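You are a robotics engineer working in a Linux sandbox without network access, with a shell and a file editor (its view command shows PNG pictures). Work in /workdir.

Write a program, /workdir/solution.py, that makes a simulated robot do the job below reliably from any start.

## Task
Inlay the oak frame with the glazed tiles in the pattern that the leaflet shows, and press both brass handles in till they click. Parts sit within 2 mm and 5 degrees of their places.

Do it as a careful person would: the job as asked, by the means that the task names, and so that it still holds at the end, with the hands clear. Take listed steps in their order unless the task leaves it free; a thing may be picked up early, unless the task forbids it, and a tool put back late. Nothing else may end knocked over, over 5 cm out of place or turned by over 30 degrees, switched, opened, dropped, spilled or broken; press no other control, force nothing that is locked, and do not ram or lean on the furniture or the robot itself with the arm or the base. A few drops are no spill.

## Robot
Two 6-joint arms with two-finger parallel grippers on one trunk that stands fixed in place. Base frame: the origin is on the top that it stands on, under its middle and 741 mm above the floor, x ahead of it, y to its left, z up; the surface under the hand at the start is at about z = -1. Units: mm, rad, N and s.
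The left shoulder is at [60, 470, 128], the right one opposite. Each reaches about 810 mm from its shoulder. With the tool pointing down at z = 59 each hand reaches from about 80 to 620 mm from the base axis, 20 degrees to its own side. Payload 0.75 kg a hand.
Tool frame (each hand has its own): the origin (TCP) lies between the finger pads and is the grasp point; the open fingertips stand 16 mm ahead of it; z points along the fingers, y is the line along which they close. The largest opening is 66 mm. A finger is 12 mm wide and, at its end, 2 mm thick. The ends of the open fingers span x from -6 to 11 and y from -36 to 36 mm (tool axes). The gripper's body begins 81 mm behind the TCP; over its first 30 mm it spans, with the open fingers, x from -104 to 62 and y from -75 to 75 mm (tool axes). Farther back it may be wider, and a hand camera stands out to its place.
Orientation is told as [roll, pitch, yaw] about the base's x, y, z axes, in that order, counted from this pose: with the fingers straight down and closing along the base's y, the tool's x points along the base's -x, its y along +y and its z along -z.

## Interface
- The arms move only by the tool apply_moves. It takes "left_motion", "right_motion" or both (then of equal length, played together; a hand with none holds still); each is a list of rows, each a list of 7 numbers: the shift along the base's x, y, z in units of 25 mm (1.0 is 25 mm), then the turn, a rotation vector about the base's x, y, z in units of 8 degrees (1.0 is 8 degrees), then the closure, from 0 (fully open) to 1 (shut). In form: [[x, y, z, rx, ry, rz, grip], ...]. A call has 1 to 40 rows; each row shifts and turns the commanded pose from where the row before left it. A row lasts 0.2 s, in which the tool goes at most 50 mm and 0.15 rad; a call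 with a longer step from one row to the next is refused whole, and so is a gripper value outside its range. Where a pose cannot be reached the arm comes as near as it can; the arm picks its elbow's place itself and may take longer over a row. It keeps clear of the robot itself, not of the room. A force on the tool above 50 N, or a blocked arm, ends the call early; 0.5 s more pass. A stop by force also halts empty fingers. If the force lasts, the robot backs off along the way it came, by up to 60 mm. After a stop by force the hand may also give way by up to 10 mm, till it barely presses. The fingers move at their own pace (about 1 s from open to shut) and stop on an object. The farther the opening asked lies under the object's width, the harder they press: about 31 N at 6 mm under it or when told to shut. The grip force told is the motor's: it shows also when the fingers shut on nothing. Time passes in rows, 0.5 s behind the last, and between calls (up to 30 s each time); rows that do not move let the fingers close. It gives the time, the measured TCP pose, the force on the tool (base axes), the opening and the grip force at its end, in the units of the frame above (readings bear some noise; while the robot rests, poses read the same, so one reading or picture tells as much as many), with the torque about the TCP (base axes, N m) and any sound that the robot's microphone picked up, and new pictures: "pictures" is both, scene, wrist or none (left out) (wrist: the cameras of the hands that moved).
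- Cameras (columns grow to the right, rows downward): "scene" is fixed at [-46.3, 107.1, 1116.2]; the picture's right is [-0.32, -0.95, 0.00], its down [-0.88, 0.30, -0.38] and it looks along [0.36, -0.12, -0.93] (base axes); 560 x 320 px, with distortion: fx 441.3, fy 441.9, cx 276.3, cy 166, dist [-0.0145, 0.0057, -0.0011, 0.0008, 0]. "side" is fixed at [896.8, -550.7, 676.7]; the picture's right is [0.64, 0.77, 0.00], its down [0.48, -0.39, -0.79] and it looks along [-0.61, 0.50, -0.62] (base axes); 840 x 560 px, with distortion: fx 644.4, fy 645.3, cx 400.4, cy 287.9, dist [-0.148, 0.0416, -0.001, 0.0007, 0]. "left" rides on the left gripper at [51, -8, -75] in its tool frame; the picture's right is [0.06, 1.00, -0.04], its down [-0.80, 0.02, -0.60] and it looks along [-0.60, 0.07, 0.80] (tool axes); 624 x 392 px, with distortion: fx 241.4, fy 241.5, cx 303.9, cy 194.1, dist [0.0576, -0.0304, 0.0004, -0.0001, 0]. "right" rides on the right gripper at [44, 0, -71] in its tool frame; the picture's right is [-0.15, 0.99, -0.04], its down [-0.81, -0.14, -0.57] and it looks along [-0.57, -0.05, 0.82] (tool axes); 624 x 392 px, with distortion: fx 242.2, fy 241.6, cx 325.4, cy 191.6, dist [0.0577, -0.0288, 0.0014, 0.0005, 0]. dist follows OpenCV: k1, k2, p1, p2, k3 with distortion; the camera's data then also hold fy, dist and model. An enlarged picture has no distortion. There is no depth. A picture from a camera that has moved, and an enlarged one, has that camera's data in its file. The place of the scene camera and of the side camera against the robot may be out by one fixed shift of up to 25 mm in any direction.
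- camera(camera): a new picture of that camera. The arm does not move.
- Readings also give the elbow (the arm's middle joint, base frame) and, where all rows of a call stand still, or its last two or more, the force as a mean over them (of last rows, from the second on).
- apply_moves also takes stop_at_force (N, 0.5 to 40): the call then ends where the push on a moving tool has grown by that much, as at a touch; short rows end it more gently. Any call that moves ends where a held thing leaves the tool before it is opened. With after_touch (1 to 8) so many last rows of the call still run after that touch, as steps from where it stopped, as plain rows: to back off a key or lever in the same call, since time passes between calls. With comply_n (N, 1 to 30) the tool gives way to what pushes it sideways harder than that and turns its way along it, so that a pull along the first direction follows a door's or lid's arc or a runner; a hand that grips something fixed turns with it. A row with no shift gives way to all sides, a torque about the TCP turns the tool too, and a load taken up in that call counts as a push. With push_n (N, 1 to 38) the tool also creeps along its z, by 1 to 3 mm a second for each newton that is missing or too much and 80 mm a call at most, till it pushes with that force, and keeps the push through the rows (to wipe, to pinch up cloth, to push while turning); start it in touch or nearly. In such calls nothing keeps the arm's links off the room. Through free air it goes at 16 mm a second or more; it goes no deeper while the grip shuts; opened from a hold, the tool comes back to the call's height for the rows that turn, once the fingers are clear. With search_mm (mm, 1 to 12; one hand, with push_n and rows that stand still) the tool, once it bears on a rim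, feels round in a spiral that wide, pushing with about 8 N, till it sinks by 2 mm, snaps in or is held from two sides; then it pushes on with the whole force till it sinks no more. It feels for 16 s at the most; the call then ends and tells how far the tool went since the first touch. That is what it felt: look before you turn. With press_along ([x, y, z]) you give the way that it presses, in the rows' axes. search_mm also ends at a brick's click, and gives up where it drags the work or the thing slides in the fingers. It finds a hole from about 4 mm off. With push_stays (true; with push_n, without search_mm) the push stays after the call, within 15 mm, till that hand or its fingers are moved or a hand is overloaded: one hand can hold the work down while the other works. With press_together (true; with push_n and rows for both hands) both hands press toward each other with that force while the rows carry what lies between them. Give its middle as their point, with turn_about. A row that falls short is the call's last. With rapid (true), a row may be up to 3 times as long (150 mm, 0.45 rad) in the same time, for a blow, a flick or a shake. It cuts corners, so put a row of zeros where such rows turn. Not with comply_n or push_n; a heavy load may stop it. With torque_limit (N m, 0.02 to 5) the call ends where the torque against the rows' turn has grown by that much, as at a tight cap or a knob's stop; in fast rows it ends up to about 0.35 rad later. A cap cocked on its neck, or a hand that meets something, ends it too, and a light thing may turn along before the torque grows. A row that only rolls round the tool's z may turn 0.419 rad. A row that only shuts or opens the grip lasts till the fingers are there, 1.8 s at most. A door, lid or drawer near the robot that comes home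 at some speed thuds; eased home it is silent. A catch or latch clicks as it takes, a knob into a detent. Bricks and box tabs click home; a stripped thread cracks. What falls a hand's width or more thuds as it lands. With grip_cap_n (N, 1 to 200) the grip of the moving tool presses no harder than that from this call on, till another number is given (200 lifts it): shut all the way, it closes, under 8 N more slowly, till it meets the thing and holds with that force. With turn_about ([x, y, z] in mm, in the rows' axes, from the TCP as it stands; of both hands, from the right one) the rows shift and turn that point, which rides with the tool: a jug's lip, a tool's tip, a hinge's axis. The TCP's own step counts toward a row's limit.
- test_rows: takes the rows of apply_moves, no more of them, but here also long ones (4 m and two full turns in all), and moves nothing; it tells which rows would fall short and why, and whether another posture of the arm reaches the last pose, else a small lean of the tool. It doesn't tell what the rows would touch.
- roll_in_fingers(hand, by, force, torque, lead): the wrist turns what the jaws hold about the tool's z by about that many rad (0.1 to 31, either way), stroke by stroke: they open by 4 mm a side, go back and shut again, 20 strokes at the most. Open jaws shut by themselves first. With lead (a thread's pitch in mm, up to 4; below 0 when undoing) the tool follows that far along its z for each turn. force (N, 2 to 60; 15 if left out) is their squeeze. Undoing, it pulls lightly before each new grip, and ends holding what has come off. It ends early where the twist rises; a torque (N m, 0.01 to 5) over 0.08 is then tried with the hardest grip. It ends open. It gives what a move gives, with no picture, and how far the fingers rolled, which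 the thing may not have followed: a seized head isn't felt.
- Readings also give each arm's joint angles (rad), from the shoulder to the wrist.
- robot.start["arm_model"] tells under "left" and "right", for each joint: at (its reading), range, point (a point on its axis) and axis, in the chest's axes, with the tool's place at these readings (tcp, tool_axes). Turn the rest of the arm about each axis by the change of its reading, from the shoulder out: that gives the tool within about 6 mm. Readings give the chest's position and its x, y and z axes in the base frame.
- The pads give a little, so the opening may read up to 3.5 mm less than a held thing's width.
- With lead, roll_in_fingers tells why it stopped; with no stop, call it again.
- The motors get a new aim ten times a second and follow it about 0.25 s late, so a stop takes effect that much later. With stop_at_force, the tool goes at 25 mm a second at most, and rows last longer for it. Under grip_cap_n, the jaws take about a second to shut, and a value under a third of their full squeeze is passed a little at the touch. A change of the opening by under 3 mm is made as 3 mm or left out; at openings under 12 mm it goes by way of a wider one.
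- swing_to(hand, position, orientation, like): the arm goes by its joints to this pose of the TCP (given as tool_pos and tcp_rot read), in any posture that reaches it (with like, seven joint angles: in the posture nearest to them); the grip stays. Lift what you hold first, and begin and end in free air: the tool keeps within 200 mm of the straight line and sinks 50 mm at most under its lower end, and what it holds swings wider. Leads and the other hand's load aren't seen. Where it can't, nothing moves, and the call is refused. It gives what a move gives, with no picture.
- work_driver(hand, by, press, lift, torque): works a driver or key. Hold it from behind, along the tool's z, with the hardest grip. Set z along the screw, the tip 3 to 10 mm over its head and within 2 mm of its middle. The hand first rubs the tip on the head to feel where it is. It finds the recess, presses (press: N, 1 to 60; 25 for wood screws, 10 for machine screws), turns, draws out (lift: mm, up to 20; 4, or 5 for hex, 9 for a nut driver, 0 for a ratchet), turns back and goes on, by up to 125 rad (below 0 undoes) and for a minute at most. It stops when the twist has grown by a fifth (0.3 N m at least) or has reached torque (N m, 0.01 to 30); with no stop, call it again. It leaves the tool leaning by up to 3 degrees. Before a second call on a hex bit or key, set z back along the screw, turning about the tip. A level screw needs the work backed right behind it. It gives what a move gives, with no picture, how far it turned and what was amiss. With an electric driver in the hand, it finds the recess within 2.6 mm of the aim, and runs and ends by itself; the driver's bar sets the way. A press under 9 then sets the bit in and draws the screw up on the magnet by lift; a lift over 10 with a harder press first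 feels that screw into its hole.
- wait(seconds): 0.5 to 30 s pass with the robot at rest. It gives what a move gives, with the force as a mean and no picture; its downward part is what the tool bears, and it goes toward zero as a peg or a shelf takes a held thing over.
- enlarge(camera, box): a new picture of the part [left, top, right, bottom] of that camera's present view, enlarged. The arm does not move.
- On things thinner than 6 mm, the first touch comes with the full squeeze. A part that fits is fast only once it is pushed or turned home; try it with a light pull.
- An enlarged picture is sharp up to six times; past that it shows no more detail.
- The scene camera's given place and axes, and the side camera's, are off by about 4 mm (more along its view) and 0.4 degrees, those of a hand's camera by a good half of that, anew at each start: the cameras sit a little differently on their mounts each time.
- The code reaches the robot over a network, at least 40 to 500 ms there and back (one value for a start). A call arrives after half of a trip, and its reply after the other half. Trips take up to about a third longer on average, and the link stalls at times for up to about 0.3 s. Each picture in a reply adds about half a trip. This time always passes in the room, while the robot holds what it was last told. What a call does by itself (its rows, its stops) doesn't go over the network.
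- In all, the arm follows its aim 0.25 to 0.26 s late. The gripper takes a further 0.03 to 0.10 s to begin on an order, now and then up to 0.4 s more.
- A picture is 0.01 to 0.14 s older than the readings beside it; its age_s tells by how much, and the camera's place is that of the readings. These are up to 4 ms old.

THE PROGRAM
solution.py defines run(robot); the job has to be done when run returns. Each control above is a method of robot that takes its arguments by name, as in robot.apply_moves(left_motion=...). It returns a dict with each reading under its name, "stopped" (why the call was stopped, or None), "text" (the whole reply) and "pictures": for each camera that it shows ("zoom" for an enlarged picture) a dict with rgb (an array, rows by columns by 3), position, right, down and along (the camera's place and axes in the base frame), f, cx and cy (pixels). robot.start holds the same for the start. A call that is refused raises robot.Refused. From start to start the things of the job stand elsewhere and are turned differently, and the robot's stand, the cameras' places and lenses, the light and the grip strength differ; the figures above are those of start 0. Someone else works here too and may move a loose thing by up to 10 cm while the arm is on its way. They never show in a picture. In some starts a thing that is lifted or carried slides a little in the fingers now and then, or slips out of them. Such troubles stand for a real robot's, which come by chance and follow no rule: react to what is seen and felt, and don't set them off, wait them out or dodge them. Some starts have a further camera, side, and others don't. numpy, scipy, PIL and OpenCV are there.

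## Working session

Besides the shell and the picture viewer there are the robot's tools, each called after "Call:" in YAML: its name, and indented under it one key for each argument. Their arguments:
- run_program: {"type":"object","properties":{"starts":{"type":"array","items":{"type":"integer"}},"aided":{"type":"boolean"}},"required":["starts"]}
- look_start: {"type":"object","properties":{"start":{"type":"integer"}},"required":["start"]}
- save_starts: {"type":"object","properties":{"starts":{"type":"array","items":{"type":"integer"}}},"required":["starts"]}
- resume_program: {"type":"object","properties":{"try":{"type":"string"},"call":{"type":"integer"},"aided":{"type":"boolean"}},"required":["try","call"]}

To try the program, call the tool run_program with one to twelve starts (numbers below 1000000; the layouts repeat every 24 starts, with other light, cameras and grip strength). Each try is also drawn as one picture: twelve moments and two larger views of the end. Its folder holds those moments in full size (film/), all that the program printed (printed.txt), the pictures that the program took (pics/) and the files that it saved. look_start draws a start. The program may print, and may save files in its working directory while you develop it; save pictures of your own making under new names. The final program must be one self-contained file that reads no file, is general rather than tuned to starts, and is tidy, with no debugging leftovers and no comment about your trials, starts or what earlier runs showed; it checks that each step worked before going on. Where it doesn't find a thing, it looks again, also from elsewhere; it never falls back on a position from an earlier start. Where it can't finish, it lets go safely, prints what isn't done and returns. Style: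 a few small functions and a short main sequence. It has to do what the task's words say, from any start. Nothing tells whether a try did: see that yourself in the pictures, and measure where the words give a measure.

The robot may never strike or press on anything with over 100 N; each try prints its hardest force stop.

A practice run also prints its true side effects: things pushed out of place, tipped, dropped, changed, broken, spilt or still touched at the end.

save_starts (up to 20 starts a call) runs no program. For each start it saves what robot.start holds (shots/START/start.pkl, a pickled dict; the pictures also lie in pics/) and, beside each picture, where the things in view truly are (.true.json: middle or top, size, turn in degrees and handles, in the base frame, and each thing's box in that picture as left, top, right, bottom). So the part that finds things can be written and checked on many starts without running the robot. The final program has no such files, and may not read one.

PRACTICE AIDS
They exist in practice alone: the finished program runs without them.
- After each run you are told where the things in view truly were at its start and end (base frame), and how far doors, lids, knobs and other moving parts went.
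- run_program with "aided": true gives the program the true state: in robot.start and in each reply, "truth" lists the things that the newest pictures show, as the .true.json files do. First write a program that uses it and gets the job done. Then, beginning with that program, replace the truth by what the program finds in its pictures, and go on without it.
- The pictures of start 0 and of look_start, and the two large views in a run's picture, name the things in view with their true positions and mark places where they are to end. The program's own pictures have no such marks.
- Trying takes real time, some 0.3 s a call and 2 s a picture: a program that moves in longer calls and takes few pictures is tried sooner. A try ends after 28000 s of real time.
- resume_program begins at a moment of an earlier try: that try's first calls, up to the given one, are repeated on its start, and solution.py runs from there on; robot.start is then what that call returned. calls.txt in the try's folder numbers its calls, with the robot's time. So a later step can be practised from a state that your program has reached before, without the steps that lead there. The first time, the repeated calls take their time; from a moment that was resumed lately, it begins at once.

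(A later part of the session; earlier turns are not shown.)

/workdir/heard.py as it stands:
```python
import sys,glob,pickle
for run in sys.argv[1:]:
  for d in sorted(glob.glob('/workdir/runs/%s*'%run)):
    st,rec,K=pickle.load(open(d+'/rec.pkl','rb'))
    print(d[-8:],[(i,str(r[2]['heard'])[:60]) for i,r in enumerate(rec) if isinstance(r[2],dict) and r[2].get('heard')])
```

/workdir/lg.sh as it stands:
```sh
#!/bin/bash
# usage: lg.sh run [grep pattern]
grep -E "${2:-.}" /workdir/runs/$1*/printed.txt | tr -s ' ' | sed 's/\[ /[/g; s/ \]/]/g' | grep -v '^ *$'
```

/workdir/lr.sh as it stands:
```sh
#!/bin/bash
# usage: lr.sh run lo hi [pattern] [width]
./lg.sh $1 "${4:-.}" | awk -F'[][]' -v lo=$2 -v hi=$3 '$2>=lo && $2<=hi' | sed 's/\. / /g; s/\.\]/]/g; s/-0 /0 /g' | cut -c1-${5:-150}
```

View /workdir/tmp/a.png

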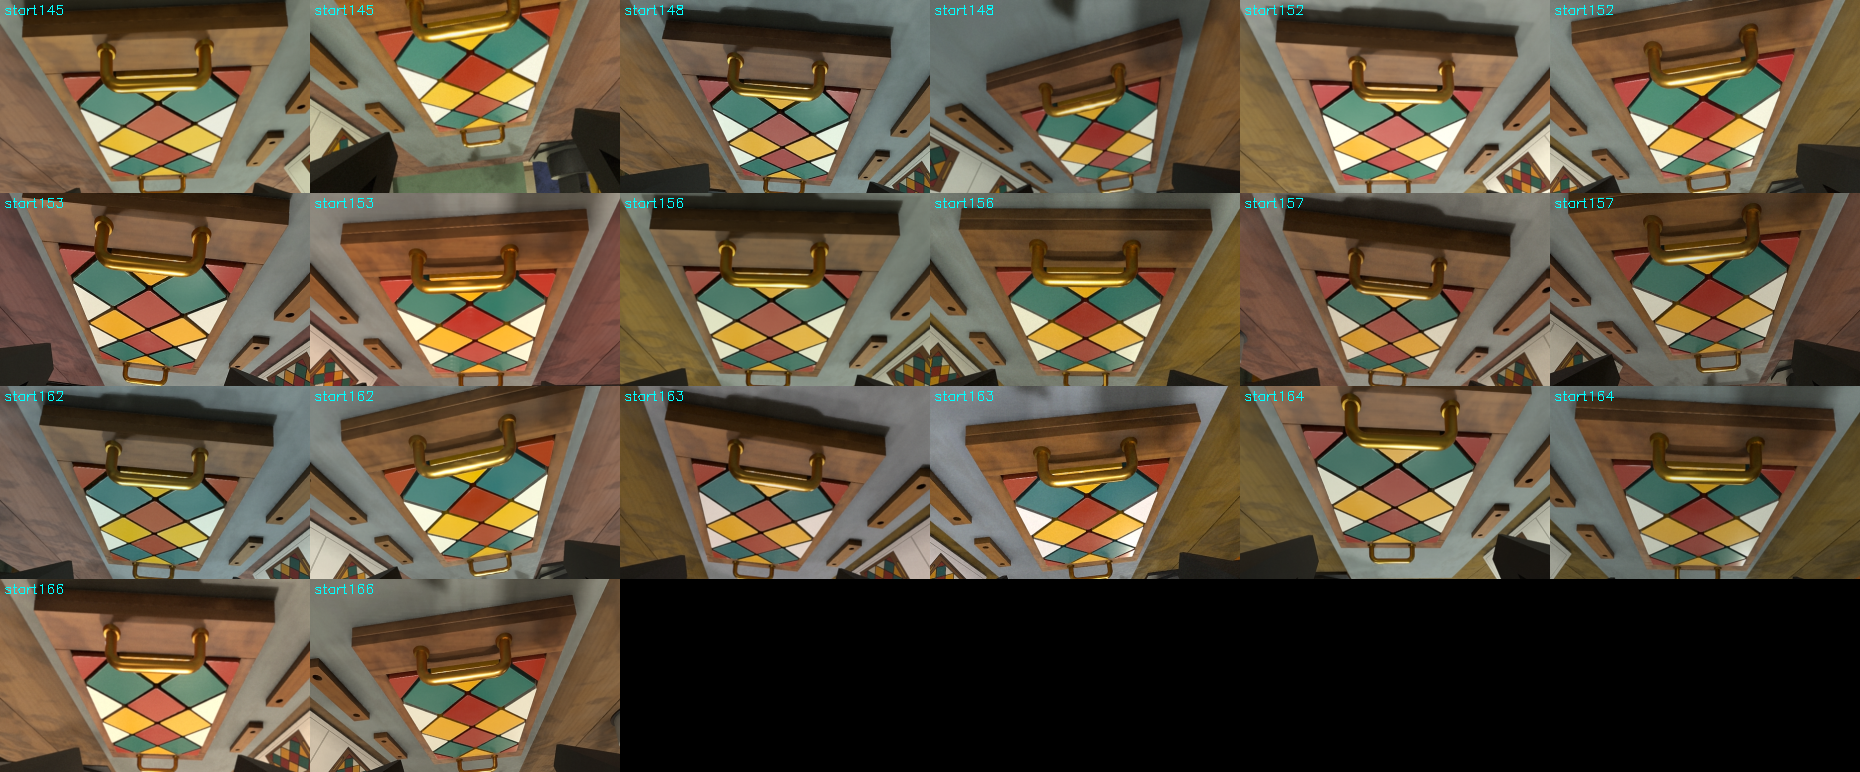

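```bash
cd /workdir && ./lr.sh 024_start163 610 1600 'NEXT|plan|TROUBLE|gripped|out of reach,|slid|SEAT' 165; for r in $(ls runs | grep ^024); do python3 heard.py $r | tr '\n' ' ' | cut -c1-200; echo; done
```

```text
[624] SEAT white large triangle at [-38 58] 0.5 0.6 [0.1 0.4 0.4 0.2 0.2 0.2] F0.99 [-0.3 -0.5 0.3]|F0.99 [-0.6 -0.9 0.6]
[624] NEXT white large triangle [70.9 -307.5 -7 0 0 -19.1] [0.02 0.01]
[629] plan 0 right cost 5.5 pick [65.2 -307 13.9 0 16 161.2] [0 0 0] put [370.7 -31.8 34.9 0 16 -93.3]
[630] ["right hand out of reach, approached as far as the arm can: row 5 (row 5: the arm would meet the robot's body; short by 4.0 mm and 0.087 rad)"]
[630] TROUBLE the right arm was stopped: out of reach ['pick', 'move', 'follow', 'send']
[653] NEXT white large triangle [70.9 -307.5 -7 0 0 -19.1] [0.02 0.01]
[656] plan 0 right cost 6.8 pick [64.9 -306.8 13.8 0 16 161] [0 0 0] put [370.7 -31.8 34.9 0 16 -93.3]
[663] ["right hand out of reach, approached as far as the arm can: row 4 (row 4: the arm would meet the robot's body; short by 3.0 mm and 0.0 rad)"]
[663] TROUBLE the right arm was stopped: out of reach ['pick', 'move', 'follow', 'send']
[738] NEXT white large triangle [388.1 -394.7 5.1 0 0 -1.1] [0.18 0.65]
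[741] NEXT white large triangle [350.6 -283.7 5 0 0 -37.4] [0.2 0.72]
[744] NEXT white large triangle [71 -307.2 -6.5 0 0 -19.1] [0.02 0.01]
[747] plan 0 right cost 9.0 pick [68.8 -308.7 15.4 0 -24 -18.7] [0 0 0] put [370.9 -27.7 36.4 0 -24 86.7]
[750] plan 0 right cost 8.5 pick [67.9 -308.1 15.4 0 -24 -18.9] [0 0 0] put [370.9 -27.7 36.4 0 -24 86.7]
[756] ["right hand out of reach, approached as far as the arm can: row 3 (row 3: the arm would meet the robot's body; short by 4.0 mm and 0.0 rad)"]
[756] TROUBLE the right arm was stopped: out of reach ['pick', 'move', 'follow', 'send']
[831] NEXT white large triangle [350.6 -283.7 5 0 0 -37.4] [0.21 0.72]
[834] NEXT white large triangle [388.1 -394.7 5.1 0 0 -1.2] [0.18 0.65]
[837] NEXT white large triangle [71 -307.2 -6.5 0 0 -19.1] [0.02 0.01]
[844] slide [8.21 22.55 0] [69.2 -304.8 21.2 0.3 7.7 60.1] [1.4 0.4 9.9]
[845] slid [6.8 21.6 0.1 -0.1 -0.1 -0.1] [-1 -4.5 3.6]
[849] plan 0 right cost 5.2 pick [75.8 -286.3 15.4 0 0 160.7] [0 0 0] put [371 -27.5 36.4 0 0 -93.3]
[858] gripped [-0.23 -0.06 -0.21] 31.6 32.4 [-0.3 0.8 0]
[887] SEAT white large triangle at [-38 -58] 0.75 0.99 [0.6 0.2 0.7 -0.6 0.2 -0.1] F0.90 [-0.2 0.1 -0]|F0.95 [-1.6 2.4 -1.5]
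[887] NEXT yellow large triangle [391.3 -395.5 4.6 0 0 -1.1] [0.31 1.72]
[892] plan 0 right cost 2.2 pick [394.6 -395.4 27.4 0 0 -1.4] [0 0 0] put [313.2 -79 36.4 0 0 -3.3]
[898] gripped [0.13 0.07 -0.46] 31.6 32.4 [-0.8 -1.5 2.7]
[935] SEAT yellow large triangle at [-96 0] 0.64 0.64 [0.5 -0.3 0.4 -0.3 -0.3 0.2] F0.97 [0 -0.4 -0.1]|F1.00 [-1.1 0.1 -0.5]
[935] NEXT yellow large triangle [352.4 -284.4 4.6 0 0 -37.1] [0.32 1.32]
[940] plan 1 right cost 5.8 pick [354.7 -286.6 27.4 0 0 -37.2] [0 0 0] put [118.8 5.9 15.3 0 0 45]
[949] gripped [-0.13 0.21 -0.26] 31.3 32.4 [2.5 1.5 9.4]
[959] NEXT yellow large triangle [116.5 3.5 -7.5 0 0 45] [0.32 1.45]
[962] plan 0 left cost 3.2 pick [114.1 0.9 15.4 0 0 -135.3] [0 0 0] put [324.1 112.7 36.4 0 0 -3.3]
[967] plan 0 left cost 2.3 pick [113.9 -0.3 15.4 0 0 -135.3] [0 0 0] put [324.1 112.7 36.4 0 0 -3.3]
[973] gripped [-0.4 0.16 0.11] 31.5 32.4 [1 -3.8 6.4]
[1003] SEAT yellow large triangle at [96 0] 0.68 0.35 [0.6 0.1 0 0.7 -0.2 -0.2] F0.99 [-0.1 -0.2 -1.1]|F0.99 [-1.3 -0.7 0.1]
[1003] NEXT red small triangle [211.6 -35.7 4.7 0 0 -109.2] [0.5 0.1]
[1016] slide [-35.45 6.25 0] [210 -34.3 32.8 -0.2 0.2 89.9] [-0.4 -0.4 5]
[1017] slid [-35.9 4.9 -2 -0.4 0.1 0.1] [2.1 8.2 -0.9]
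[1026] plan 2 left cost 13.0 pick [175.8 -36.4 19.6 0 0 -93] [0 0 0] put [300.3 246.7 27.7 -47 0 -45]
[1034] gripped [0.05 -0.04 0.23] 11.8 13.0 [0.1 0.3 3.1]
[1045] NEXT red small triangle [455.2 233.5 4.9 0 0 68] [0.57 0.12]
[1048] plan 0 left cost 2.8 pick [453.1 233.8 27.5 0 0 -111.4] [0 0 0] put [253.1 122.2 36.4 0 0 -138.3]
[1058] gripped [-0.44 -0.47 -0.89] 20.2 21.4 [1.2 -1.1 1.2]
[1105] SEAT red small triangle at [104 66] 0.92 0.6 [0 -0.6 0.5 0.8 0 -0.3] F0.99 [-0.8 -0.7 0.1]|F1.00 [-0.8 -0.5 0]
[1105] NEXT red small triangle [501.2 384.6 4.9 0 0 -8.8] [0.74 0.24]
[1110] plan 0 left cost 2.1 pick [501.5 388.7 27.4 0 0 -9.1] [0 0 0] put [389.2 114.5 36.4 0 0 -48.3]
[1113] plan 0 left cost 1.8 pick [500.9 387.3 27.4 0 0 -10.3] [0 0 0] put [389.2 114.5 36.4 0 0 -48.3]
[1122] gripped [0.6 -0.06 -0.38] 20.2 21.4 [-0.8 0 0.1]
[1123] TROUBLE the left arm was stopped: stopped in row 3 (left hand): the force on the tool passed its limit at 50 ['pick', 'move', 'follow', 'send']
[1147] NEXT red small triangle [289.7 237.3 15.8 90 0 -44] [0.89 0.42]
[1150] plan 2 left cost 12.3 pick [285.8 232.3 31.6 0 0 -43.9] [0 0 0] put [300.3 246.7 27.7 -47 0 -45]
[1153] plan 2 left cost 12.1 pick [285.6 229.7 31.6 0 0 -44.7] [0 0 0] put [300.3 246.7 27.7 -47 0 -45]
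[1160] gripped [0.13 0.33 -0.07] 11.8 13.0 [1.1 -0.4 -0.2]
[1170] NEXT red small triangle [499.8 377.8 5.1 0 0 -11.9] [0.73 0.23]
[1173] plan 0 left cost 2.1 pick [500.4 381.8 27.4 0 0 -12.3] [0 0 0] put [389.2 114.5 36.4 0 0 -48.3]
[1176] plan 0 left cost 1.8 pick [499.4 380.4 27.5 0 0 -13.4] [0 0 0] put [389.2 114.5 36.4 0 0 -48.3]
[1187] gripped [-0.27 -0.68 -0.35] 20.6 21.4 [-1.6 -0.1 0.2]
[1221] SEAT red small triangle at [104 -66] 0.72 0.54 [0.2 -0.2 0.4 1 -0.2 0.6] F0.98 [-0.4 1 -0.9]|F0.99 [-0.3 -1.3 1.1]
[1221] NEXT red small triangle [455.8 -166.6 4.9 0 0 39.9] [0.21 0.01]
[1226] plan 0 right cost 2.3 pick [459.7 -165.3 27.4 0 0 40.4] [0 0 0] put [241.6 -80.4 36.4 0 0 131.7]
[1229] plan 0 right cost 2.2 pick [458.5 -164.6 27.4 0 0 41.1] [0 0 0] put [241.6 -80.4 36.4 0 0 131.7]
[1237] gripped [0.37 0.29 0.35] 20.2 21.4 [-6.4 -4.4 0.5]
[1268] SEAT red small triangle at [-104 66] 1.31 0.59 [0 1.1 0.4 -0.5 -0.2 0.3] F0.82 [0.1 -0.6 0]|F0.87 [-2.1 -0.5 1.5]
[1268] NEXT red small triangle [292.7 243.7 11.8 43 0 -45] [0 0]
[1276] plan 2 left cost 15.5 pick [284.7 228.3 31.6 0 0 -45.7] [0 0 0] put [300.3 246.7 27.7 -47 0 -45]
[1279] plan 2 left cost 15.3 pick [285.5 230.7 31.6 0 0 -44.3] [0 0 0] put [300.3 246.7 27.7 -47 0 -45]
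[1287] gripped [-0.41 -0.08 -0.47] 12.0 13.0 [-0.9 1 1.5]
[1297] NEXT red small triangle [292.7 243.7 11.8 43 0 -45] [0 0]
[1303] plan 2 left cost 15.5 pick [284.8 227.5 31.6 0 0 -46.7] [0 0 0] put [300.3 246.7 27.7 -47 0 -45]
[1306] plan 2 left cost 15.3 pick [285.2 229.7 31.6 0 0 -45.1] [0 0 0] put [300.3 246.7 27.7 -47 0 -45]
[1312] gripped [-0.2 0.11 -0.38] 12.0 13.0 [0.4 -1.2 4.1]
[1322] NEXT red small triangle [292.7 243.7 11.8 43 0 -45] [0 0]
[1328] plan 2 left cost 15.5 pick [286.9 229.9 31.6 0 0 -47.9] [0 0 0] put [300.3 246.7 27.7 -47 0 -45]
[1331] plan 2 left cost 15.3 pick [287.2 232.4 31.6 0 0 -46.4] [0 0 0] put [300.3 246.7 27.7 -47 0 -45]
[1336] gripped [-0.54 -0.39 -0.68] 12.0 13.0 [-0.1 -1 4.2]
[1345] NEXT red small triangle [292.7 243.7 11.8 43 0 -45] [0 0]
[1351] plan 2 left cost 15.5 pick [286.7 230.2 31.6 0 0 -46.9] [0 0 0] put [300.3 246.7 27.7 -47 0 -45]
[1354] plan 2 left cost 15.3 pick [287 232.9 31.6 0 0 -45.3] [0 0 0] put [300.3 246.7 27.7 -47 0 -45]
[1361] gripped [0.14 -0.07 0.84] 11.8 13.0 [-1.4 1.2 0.9]
[1371] NEXT red small triangle [292.7 243.7 11.8 43 0 -45] [0 0]
[1377] plan 2 left cost 15.4 pick [286.9 229.7 31.6 0 0 -45.7] [0 0 0] put [300.3 246.7 27.7 -47 0 -45]
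[1380] plan 2 left cost 15.3 pick [287.5 232.2 31.6 0 0 -44.1] [0 0 0] put [300.3 246.7 27.7 -47 0 -45]
[1387] gripped [-0.02 -0.12 -0.08] 11.8 13.0 [1.7 -1.4 0.8]
[1398] NEXT red small triangle [292.7 243.7 11.8 43 0 -45] [0 0]
[1404] plan 2 left cost 15.5 pick [286 228.5 31.6 0 0 -46.7] [0 0 0] put [300.3 246.7 27.7 -47 0 -45]
[1407] plan 2 left cost 15.3 pick [286.6 230.8 31.6 0 0 -44.7] [0 0 0] put [300.3 246.7 27.7 -47 0 -45]
[1414] gripped [-0.19 0.37 0.48] 11.8 13.0 [0.1 -0.7 1]
[1424] NEXT red small triangle [292.7 243.7 11.8 43 0 -45] [0 0]
[1430] plan 2 left cost 15.5 pick [293.4 228 31.6 0 0 -47] [0 0 0] put [300.3 246.7 27.7 -47 0 -45]
[1433] plan 2 left cost 15.3 pick [294.1 230.7 31.6 0 0 -45] [0 0 0] put [300.3 246.7 27.7 -47 0 -45]
[1439] gripped [-0.26 -0.45 0.04] 11.8 13.0 [1.2 -1.2 3.5]
[1449] NEXT red small triangle [292.7 243.7 11.8 43 0 -45] [0 0]
[1455] plan 2 left cost 15.5 pick [284.9 226.6 31.6 0 0 -46.9] [0 0 0] put [300.3 246.7 27.7 -47 0 -45]
[1458] plan 2 left cost 15.3 pick [285.2 228.9 31.6 0 0 -45.3] [0 0 0] put [300.3 246.7 27.7 -47 0 -45]
[1469] gripped [0.1 -0.04 -0.09] 12.0 13.0 [2.3 -1.9 0.1]
[1479] NEXT red small triangle [292.7 243.7 11.8 43 0 -45] [0 0]
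[1485] plan 2 left cost 15.4 pick [286 225.6 31.6 0 0 -46.1] [0 0 0] put [300.3 246.7 27.7 -47 0 -45]
[1488] plan 2 left cost 15.3 pick [286.5 228.5 31.6 0 0 -44.5] [0 0 0] put [300.3 246.7 27.7 -47 0 -45]
[1498] gripped [0.09 -0.53 0.06] 12.0 13.0 [0.1 -0.7 0.6]
[1509] NEXT red small triangle [292.7 243.7 11.8 43 0 -45] [0 0]
[1512] TROUBLE a small triangle is not where it was seen ['look_over', 'look_from', 'inspect']
[1587] NEXT red small triangle [289.9 243.6 12.8 87 -0.3 -45.2] [0.89 0.47]
[1592] plan 2 left cost 15.7 pick [288.9 236.3 31.6 0 0 -44.6] [0 0 0] put [300.3 246.7 27.7 -47 0 -45]
[1595] plan 2 left cost 15.3 pick [288.5 233.2 31.6 0 0 -45.2] [0 0 0] put [300.3 246.7 27.7 -47 0 -45]
start145 [(1067, 'snap'), (1198, 'snap')] 

start148 [(1138, 'snap'), (1303, 'snap')] 

start152 [(1038, 'snap'), (1121, 'snap')] 

start153 [(1115, 'snap'), (1196, 'snap')] 

start156 [(1222, 'snap'), (1303, 'snap')] 

start157 [(1211, 'snap'), (1279, 'snap')] 

start162 [(1127, 'snap'), (1227, 'snap')] 

start163 [(2033, 'snap'), (2157, 'snap')] 

start164 [(1308, 'snap'), (1377, 'snap')] 

start166 [(1037, 'snap'), (1150, 'snap')] 
```

```bash
cd /workdir && ls && ls runs 2>/dev/null | tail -15; wc -l src/*
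```

```text
build.py
calls.py
dev.py
ed.py
ends.py
exp
heard.py
lg.sh
lr.sh
mk.sh
mont.py
pics
runs
sc.py
sh.py
shots
solution.py
src
start0
tmp
tr.sh
023_start132
023_start134
023_start139
023_start140
023_start143
024_start145
024_start148
024_start152
024_start153
024_start156
024_start157
024_start162
024_start163
024_start164
024_start166
   75 src/00_head.py
  225 src/10_shapes.py
  268 src/20_vision.py
  202 src/30_arm.py
   74 src/40_calib.py
  295 src/50_bench.py
  129 src/60_plan.py
  169 src/70_job.py
  302 src/80_errand.py
 1739 total
```

```bash
cd /workdir && cat src/80_errand*
```

```text
# ---------------------------------------------------------------- moving one part

class Errand:
    """One part's move from where it lies to one of the slots, or to a stop on the way."""

    def __init__(self, worker, part, slots, failures):
        self.worker, self.bench, self.part, self.shape = worker, worker.bench, part, part.shape
        self.slots, self.failures = slots, failures
        self.arm = self.plan = self.origin = None
        self.held = None                # the part's pose in the tool frame while it is gripped

    def inspect(self, trust=False):
        """Find the part again from close by; with `trust` it keeps its attitude if that still fits."""
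        part, view = self.part, self.arm.look([self.part.middle], 70)
        prior = part.place #DEV
        view.blockers = self.bench.around(part)
        place, found = fit([view], self.shape, part.place, 4, (3, 3, 1, 2 * DEG, 2 * DEG, 3 * DEG))
        if not trust or found < self.shape.plain:
            bare = copy(view)
            bare.blockers, bare.known = [], [thing for thing in self.bench.loose if thing is not part and thing.shape is part.shape]
            guesses = [thing.place for thing in [part] + recognise(bare, [self.shape], self.bench.under(part.middle), 28)[:3]]
            place, found = best_fit([view], self.shape, guesses, reach=4)
        keep('inspect', view, shape=self.shape.name, place=place, prior=prior, found=found); free = part.nearest(place) #DEV
        seen = Thing(self.shape, part.nearest(place))
        seen.note_colour(view)
        if found + min(0, seen.likeness(view)) < self.shape.plain - 0.025 * self.failures or self.bench.is_inlay(seen):
            raise Trouble(f"a {self.shape.name} is not where it was seen")
        part.place, part.tint, part.seen_close = seen.place, part.tint * (1 if part.seen_close else 0.6), True
        part.note_colour(view)
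        if self.shape is not HANDLE:
            part.note_face(view)
        self.bench.put_right(part, view)
        print('  inspect', self.arm.name[0], round(found, 2), p6(part.place), d6(part.place, free), view.tint(part.core)) #DEV

    def look_from(self, turns):
        """Inspect the part along the z of one of these turns, with the hand that gets there best."""
        spots = [pose(self.part.middle) @ turn @ pose(distance * Z) for distance, turn in product((62, 80, 105), turns)]
        self.arm, tool = easiest(self.worker.arms, self.bench.obstacles(), spots, OPEN)
        self.worker.reach(self.arm, tool, OPEN)
        self.inspect()

    def look_over(self):
        """Take a first close look: from above, and at a slant if it stands on its edge."""
        if not self.part.on_edge:
            self.look_from([yawed(50 * self.failures + yaw) for yaw in range(0, 180, 90 if self.failures else 20)])
        if self.part.on_edge:
            across = turned(heading(self.part.face) * Z) @ yawed(90 + 180 * self.failures)
            self.look_from([across @ turned(slant * DEG * X) for slant in (35, 25, -35, -25)])

    def draw_out(self):
        """Slide a part that can't be gripped where it lies into the open."""
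        shift = way_out(self.bench, self.part)
        self.worker.slide(self.part, shift)
        self.part.place = pose(shift) @ self.part.place
        self.look_over()

    def approach(self):
        """Plan the move and bring the hand over the part, till the plan stands the look from there."""
        for leeway in range(1, 7):
            self.plan = plan = plan_move(self.worker.arms, self.bench, self.part, self.slots, self.failures)
            if plan is None:
                self.draw_out()
                continue
            over = self.part.place @ plan.grasp @ pose(-45 * Z)
            if plan.arm is self.arm and abs(self.arm.path([over])[0] - self.arm.joints).max() < 0.4:
                return
            self.arm, planned = plan.arm, self.part.place
            self.worker.reach(self.arm, over, plan.width + plan.leeway)
            self.inspect(trust=self.part.on_edge)
            if max(self.part.misfit(planned)) < leeway:
                return
        raise Trouble(f"no grasp of the {self.shape.name} was found")

    def look_again(self, spread):
        view = self.arm.look(self.part.corners, 10)
        view.blockers = self.bench.around(self.part)
        prior = self.part.place; keep('again', view, shape=self.shape.name, place=prior) #DEV
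        self.part.place, _ = track([view], self.shape, self.part.place, spread)
        self.part.note_colour(view)
        KEEP[-1].update(place=self.part.place, prior=prior); print('  again', d6(inv(self.arm.pose) @ prior, inv(self.arm.pose) @ self.part.place)) #DEV

    def pick(self):
        """Grip the part and lift it."""
        arm, plan, part = self.arm, self.plan, self.part
        arm.opening = plan.width + plan.leeway
        arm.move(part.place @ plan.grasp @ pose(-17 * Z), 14)
        self.look_again((1.5, 1.5, 0.3, *self.shape.play[3:]))
        tool = part.place @ plan.grasp
        arm.settle(tool @ pose(-13 * Z), 1.3, 5)
        arm.move(tool @ pose(-0.7 * Z), 4)
        arm.settle(tool, 0.7, 6)
        held, miss = inv(arm.pose) @ part.place, (inv(tool) @ arm.pose)[:3, 3]
        if norm(miss) < 3:
            arm.grip(max(0, plan.width - 9))
        print('  gripped', miss, arm.width, plan.width, arm.force) #DEV
        if not -4 < arm.width - plan.width < 2.5:
            self.let_go(10)
            raise Trouble(f"the {self.shape.name} was not gripped well")
        twist = between(inv(plan.grasp), held)
        self.held = moved(held, np.r_[0, plan.aside - (held @ plan.grasp)[1, 3], 0, -twist[3], 0, -twist[5]])
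        self.origin = arm.pose
        self.bench.loose.remove(part)
        arm.move(raised(arm.pose, 25))
        self.worker.forget_sounds()
        part.place = arm.pose @ self.held
        self.look_again(self.shape.play)
        self.held = inv(arm.pose) @ part.place

    def bring(self, goal):
        self.worker.go(self.arm, goal @ inv(self.held), [carry(self.held, self.shape.corners)])

    def let_go(self, gap=6):
        self.held = None
        self.arm.grip(min(OPEN, self.plan.width + gap))
        self.arm.move(self.arm.pose @ pose(-28 * Z))

    def give_up(self):
        """Forget the part; if it is still in the hand, set it down where it was taken, or failing that right below."""
        arm = self.arm
        self.bench.loose = [thing for thing in self.bench.loose if thing is not self.part]
        self.bench.failed += [self.part] * (self.origin is None)
        if self.held is not None:
            arm.anchor()
        if self.held is not None and arm.width > self.plan.width - 5:
            lowest = min(carry(arm.pose @ self.held, self.shape.corners), key=lambda corner: corner[2])
            spot, self.origin = self.origin, pose(self.bench.under(lowest) - lowest) @ arm.pose
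            arm.move(raised(arm.pose, 15))
            self.bring(raised(spot, 8) @ self.held)
            arm.settle(raised(spot, 2), 1.2, 3)
            self.let_go()

    def measure(self, held, low=False):
        """See where the held part is against the frame; gives its pose from the tool, as the arm reckons that."""
        arm, part = self.arm, self.part
        part.place = arm.pose @ held
        views = self.worker.frame_views(arm, part, low)
        tool = views[0].camera @ inv(arm.mount)
        part.place, shifted = track(views, self.shape, tool @ self.held, self.shape.play)
        keep('measure', place=part.place); print('   measure', d6(self.plan.goal, part.place), 'held', d6(self.held, inv(tool) @ part.place), self.worker.note) #DEV
        if shifted:
            self.held = inv(tool) @ part.place
        part.note_colour(views[0])
        if part.colour != self.plan.slot.colour:
            raise Trouble(f"the {self.shape.name} is not {self.plan.slot.colour} after all")
        return inv(arm.pose) @ part.place

    def steer(self, goal, held, within, tries):
        tool = goal @ inv(held)
        if room(self.bench.obstacles(), tool, BODY) < 0:
            raise Trouble(f"the {self.shape.name} has turned too far in the fingers")
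        self.arm.settle(tool, within, tries, carry(held, self.shape.corners))

    def align(self, goal, within, held):
        """Bring the held part to the goal by sight."""
        misses = []
        while len(misses) < 8 and sum(miss > 4 for miss in misses) < 2:
            self.steer(goal, held, 0.7 * within, 12)
            held = self.measure(held)
            if np.less(self.part.misfit(goal), (within, within + 1)).all():
                return held
            misses.append(max(self.part.misfit(goal)))
            within += 0.07
        raise Trouble(f"the {self.shape.name} could not be lined up")

    def lowest(self, held):
        """How far over the goal the part has to be let go for the opening fingers to touch nothing."""
        heights = np.arange(2.5, 14, 0.5)
        tools = np.array([raised(self.plan.goal, height) @ inv(held) for height in heights])
        return heights[np.minimum(room(self.bench.obstacles(), tools, fingers(self.plan.width + 6)), 1.2).argmax()]

    def insert(self):
        """Line the part up over its slot, lower it in and let it go."""
        arm, part, handle = self.arm, self.part, self.shape is HANDLE
        goal = self.plan.goal @ pose({LARGE: 0.5, SMALL: -0.5}.get(self.shape, 0) * Y)     # a little away from the rim
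        self.bring(raised(goal, THICK + 6))
        self.worker.watch(self.worker.other(arm), goal[:3, 3])
        held = self.align(raised(goal, THICK + 4), 1.5, self.held)
        for _ in range(5):
            arm.move(raised(goal, RIM + 2.5) @ inv(held), 3)
            held = self.align(raised(goal, RIM + 2.5), 0.8, held)
            low = raised(goal, 2.5 if handle else max(4.5, self.lowest(held)))
            arm.move(low @ inv(held), 2)
            self.steer(low, held, *((1.5, 2) if handle else (0.7, 6)))
            held = self.measure(held, low=True) if handle else held
            part.place = arm.pose @ held
            print('   lowered', np.round(part.misfit(low), 2), d6(goal, part.place), arm.force) #DEV
            if np.less(part.misfit(low), (3, 1.9) if handle else (0.95, 2)).all():
                self.let_go(14 if handle else 6)
                part.place = low if handle else self.plan.goal
                return
        raise Trouble(f"the {self.shape.name} did not go in")

    def set_down(self):
        """Leave the part at its stop; a tile that is tipped up is swept over onto its underside."""
        arm, goal = self.arm, raised(self.plan.goal, self.lowest(self.held))
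        self.bring(raised(goal, 7))
        arm.settle(goal @ inv(self.held), 0.8, 8)
        if self.plan.width == THICK:
            arm.grip(THICK + 8)
            arm.move(pose(-35 * unit(goal[:3, 2] * (1, 1, 0))) @ arm.pose, 5)
        self.let_go(10)
        self.part.place = self.plan.goal
        if self.plan.width == THICK or self.part.on_edge:           # it now shows another face
            self.part = Thing(self.shape, self.plan.goal)

    def do(self):
        self.look_over()
        slot = self.bench.slot_at(self.part)
        if self.part.colour not in (self.slots[0].colour, "clay"):
            return
        if slot in self.slots and self.part.colour == slot.colour:
            self.worker.seat(self.part, slot)
            if slot.filled:
                return
        self.approach()
        self.pick()
        slot = self.plan.slot
        (self.insert if slot else self.set_down)()
        self.bench.loose.append(self.part)
        if slot:
            self.worker.seat(self.part, slot)
            if not slot.filled:
                raise Trouble(f"the {slot} did not go home")


def choose(bench, slot, failures):
    """The loose part to try next for this kind of slot."""
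    parts = [part for part in bench.loose if part.shape is slot.shape and part.colour == slot.colour]
    parts = parts or [part for part in bench.loose if part.shape is slot.shape and not part.seen_close]
    if parts:
        parts.sort(key=lambda part: (part.colour != "white", not part.seen_close, bench.frame.distance(part.middle)))
        return parts[failures // 3 % len(parts)]
    parts = [part for part in bench.doubtful if part.shape is slot.shape]
    if not parts:
        raise Trouble(f"no {slot.colour} {slot.shape.name} was found")
    part = max(parts, key=lambda part: part.score + 0.15 * (part.colour == slot.colour))
    bench.doubtful.remove(part)
    bench.loose.append(part)
    return part


def persist(robot, step):
    """Do the step, at the third attempt if need be."""
    for _ in range(2):
        try:
            return step()
        except (Trouble, robot.Refused) as trouble:
            print("Trying again:", trouble)
            print('TROUBLE', trouble, [f.name for f in traceback.extract_tb(trouble.__traceback__)][1:]) #DEV
    return step()


def fill(robot, worker, colour, shape):
    """Fill the slots of one step of the leaflet; after any trouble, tidy up and look afresh."""
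    bench, failures = worker.bench, 0
    for _ in range(40):
        slots, errand = [slot for slot in bench.slots if (slot.colour, slot.shape, slot.filled) == (colour, shape, False)], None
        if not slots or failures > 7:
            return
        try:
            errand = Errand(worker, choose(bench, slots[0], failures), slots, failures)
            print('NEXT', slots[0].colour, slots[0].shape.name, p6(errand.part.place), errand.part.tint) #DEV
            errand.do()
            failures *= not any(slot.filled for slot in slots)
        except (Trouble, robot.Refused) as trouble:
            print("Trying again:", trouble)
            print('TROUBLE', str(trouble)[:100], [f.name for f in traceback.extract_tb(trouble.__traceback__)][2:]) #DEV
            failures += 1
            TROUBLES.append(1); assert len(TROUBLES) < MAXT #DEV
            if errand:
                persist(robot, errand.give_up)
            if not errand or failures % 3 == 0:
                bench.loose = []
            persist(robot, worker.take_stock)


def do_steps(robot, worker, steps):
    """Do these steps of the leaflet, and again what a last look finds undone."""
    steps = steps[FIRST:] #DEV
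    shapes = [shape for _, shape, _ in steps]
    persist(robot, worker.take_stock)
    for _ in range(3):
        for colour, shape, _ in steps:
            fill(robot, worker, colour, shape)
        persist(robot, worker.check)
        if all(slot.filled for slot in worker.bench.slots if slot.shape in shapes):
            return


def run(robot):
    worker = None
    try:
        worker = persist(robot, lambda: Worker(robot))
        do_steps(robot, worker, STEPS[:-1])
        do_steps(robot, worker, STEPS)
        persist(robot, worker.stand_clear)
    except (Trouble, robot.Refused) as trouble:
        print("Stopped:", trouble)
    undone = [str(slot) for slot in worker.bench.slots if not slot.filled] if worker else ["the whole job"]
    print("Not done: " + ", ".join(undone) if undone else "All tiles are laid and both handles are in.")
    if worker: keep('end', worker.scene.look(worker.scene_pose, worker.bench.frame.corners, 20), frame=worker.bench.frame.place) #DEV
FIRST, MAXT, TROUBLES = 0, 16, [] #DEV
```

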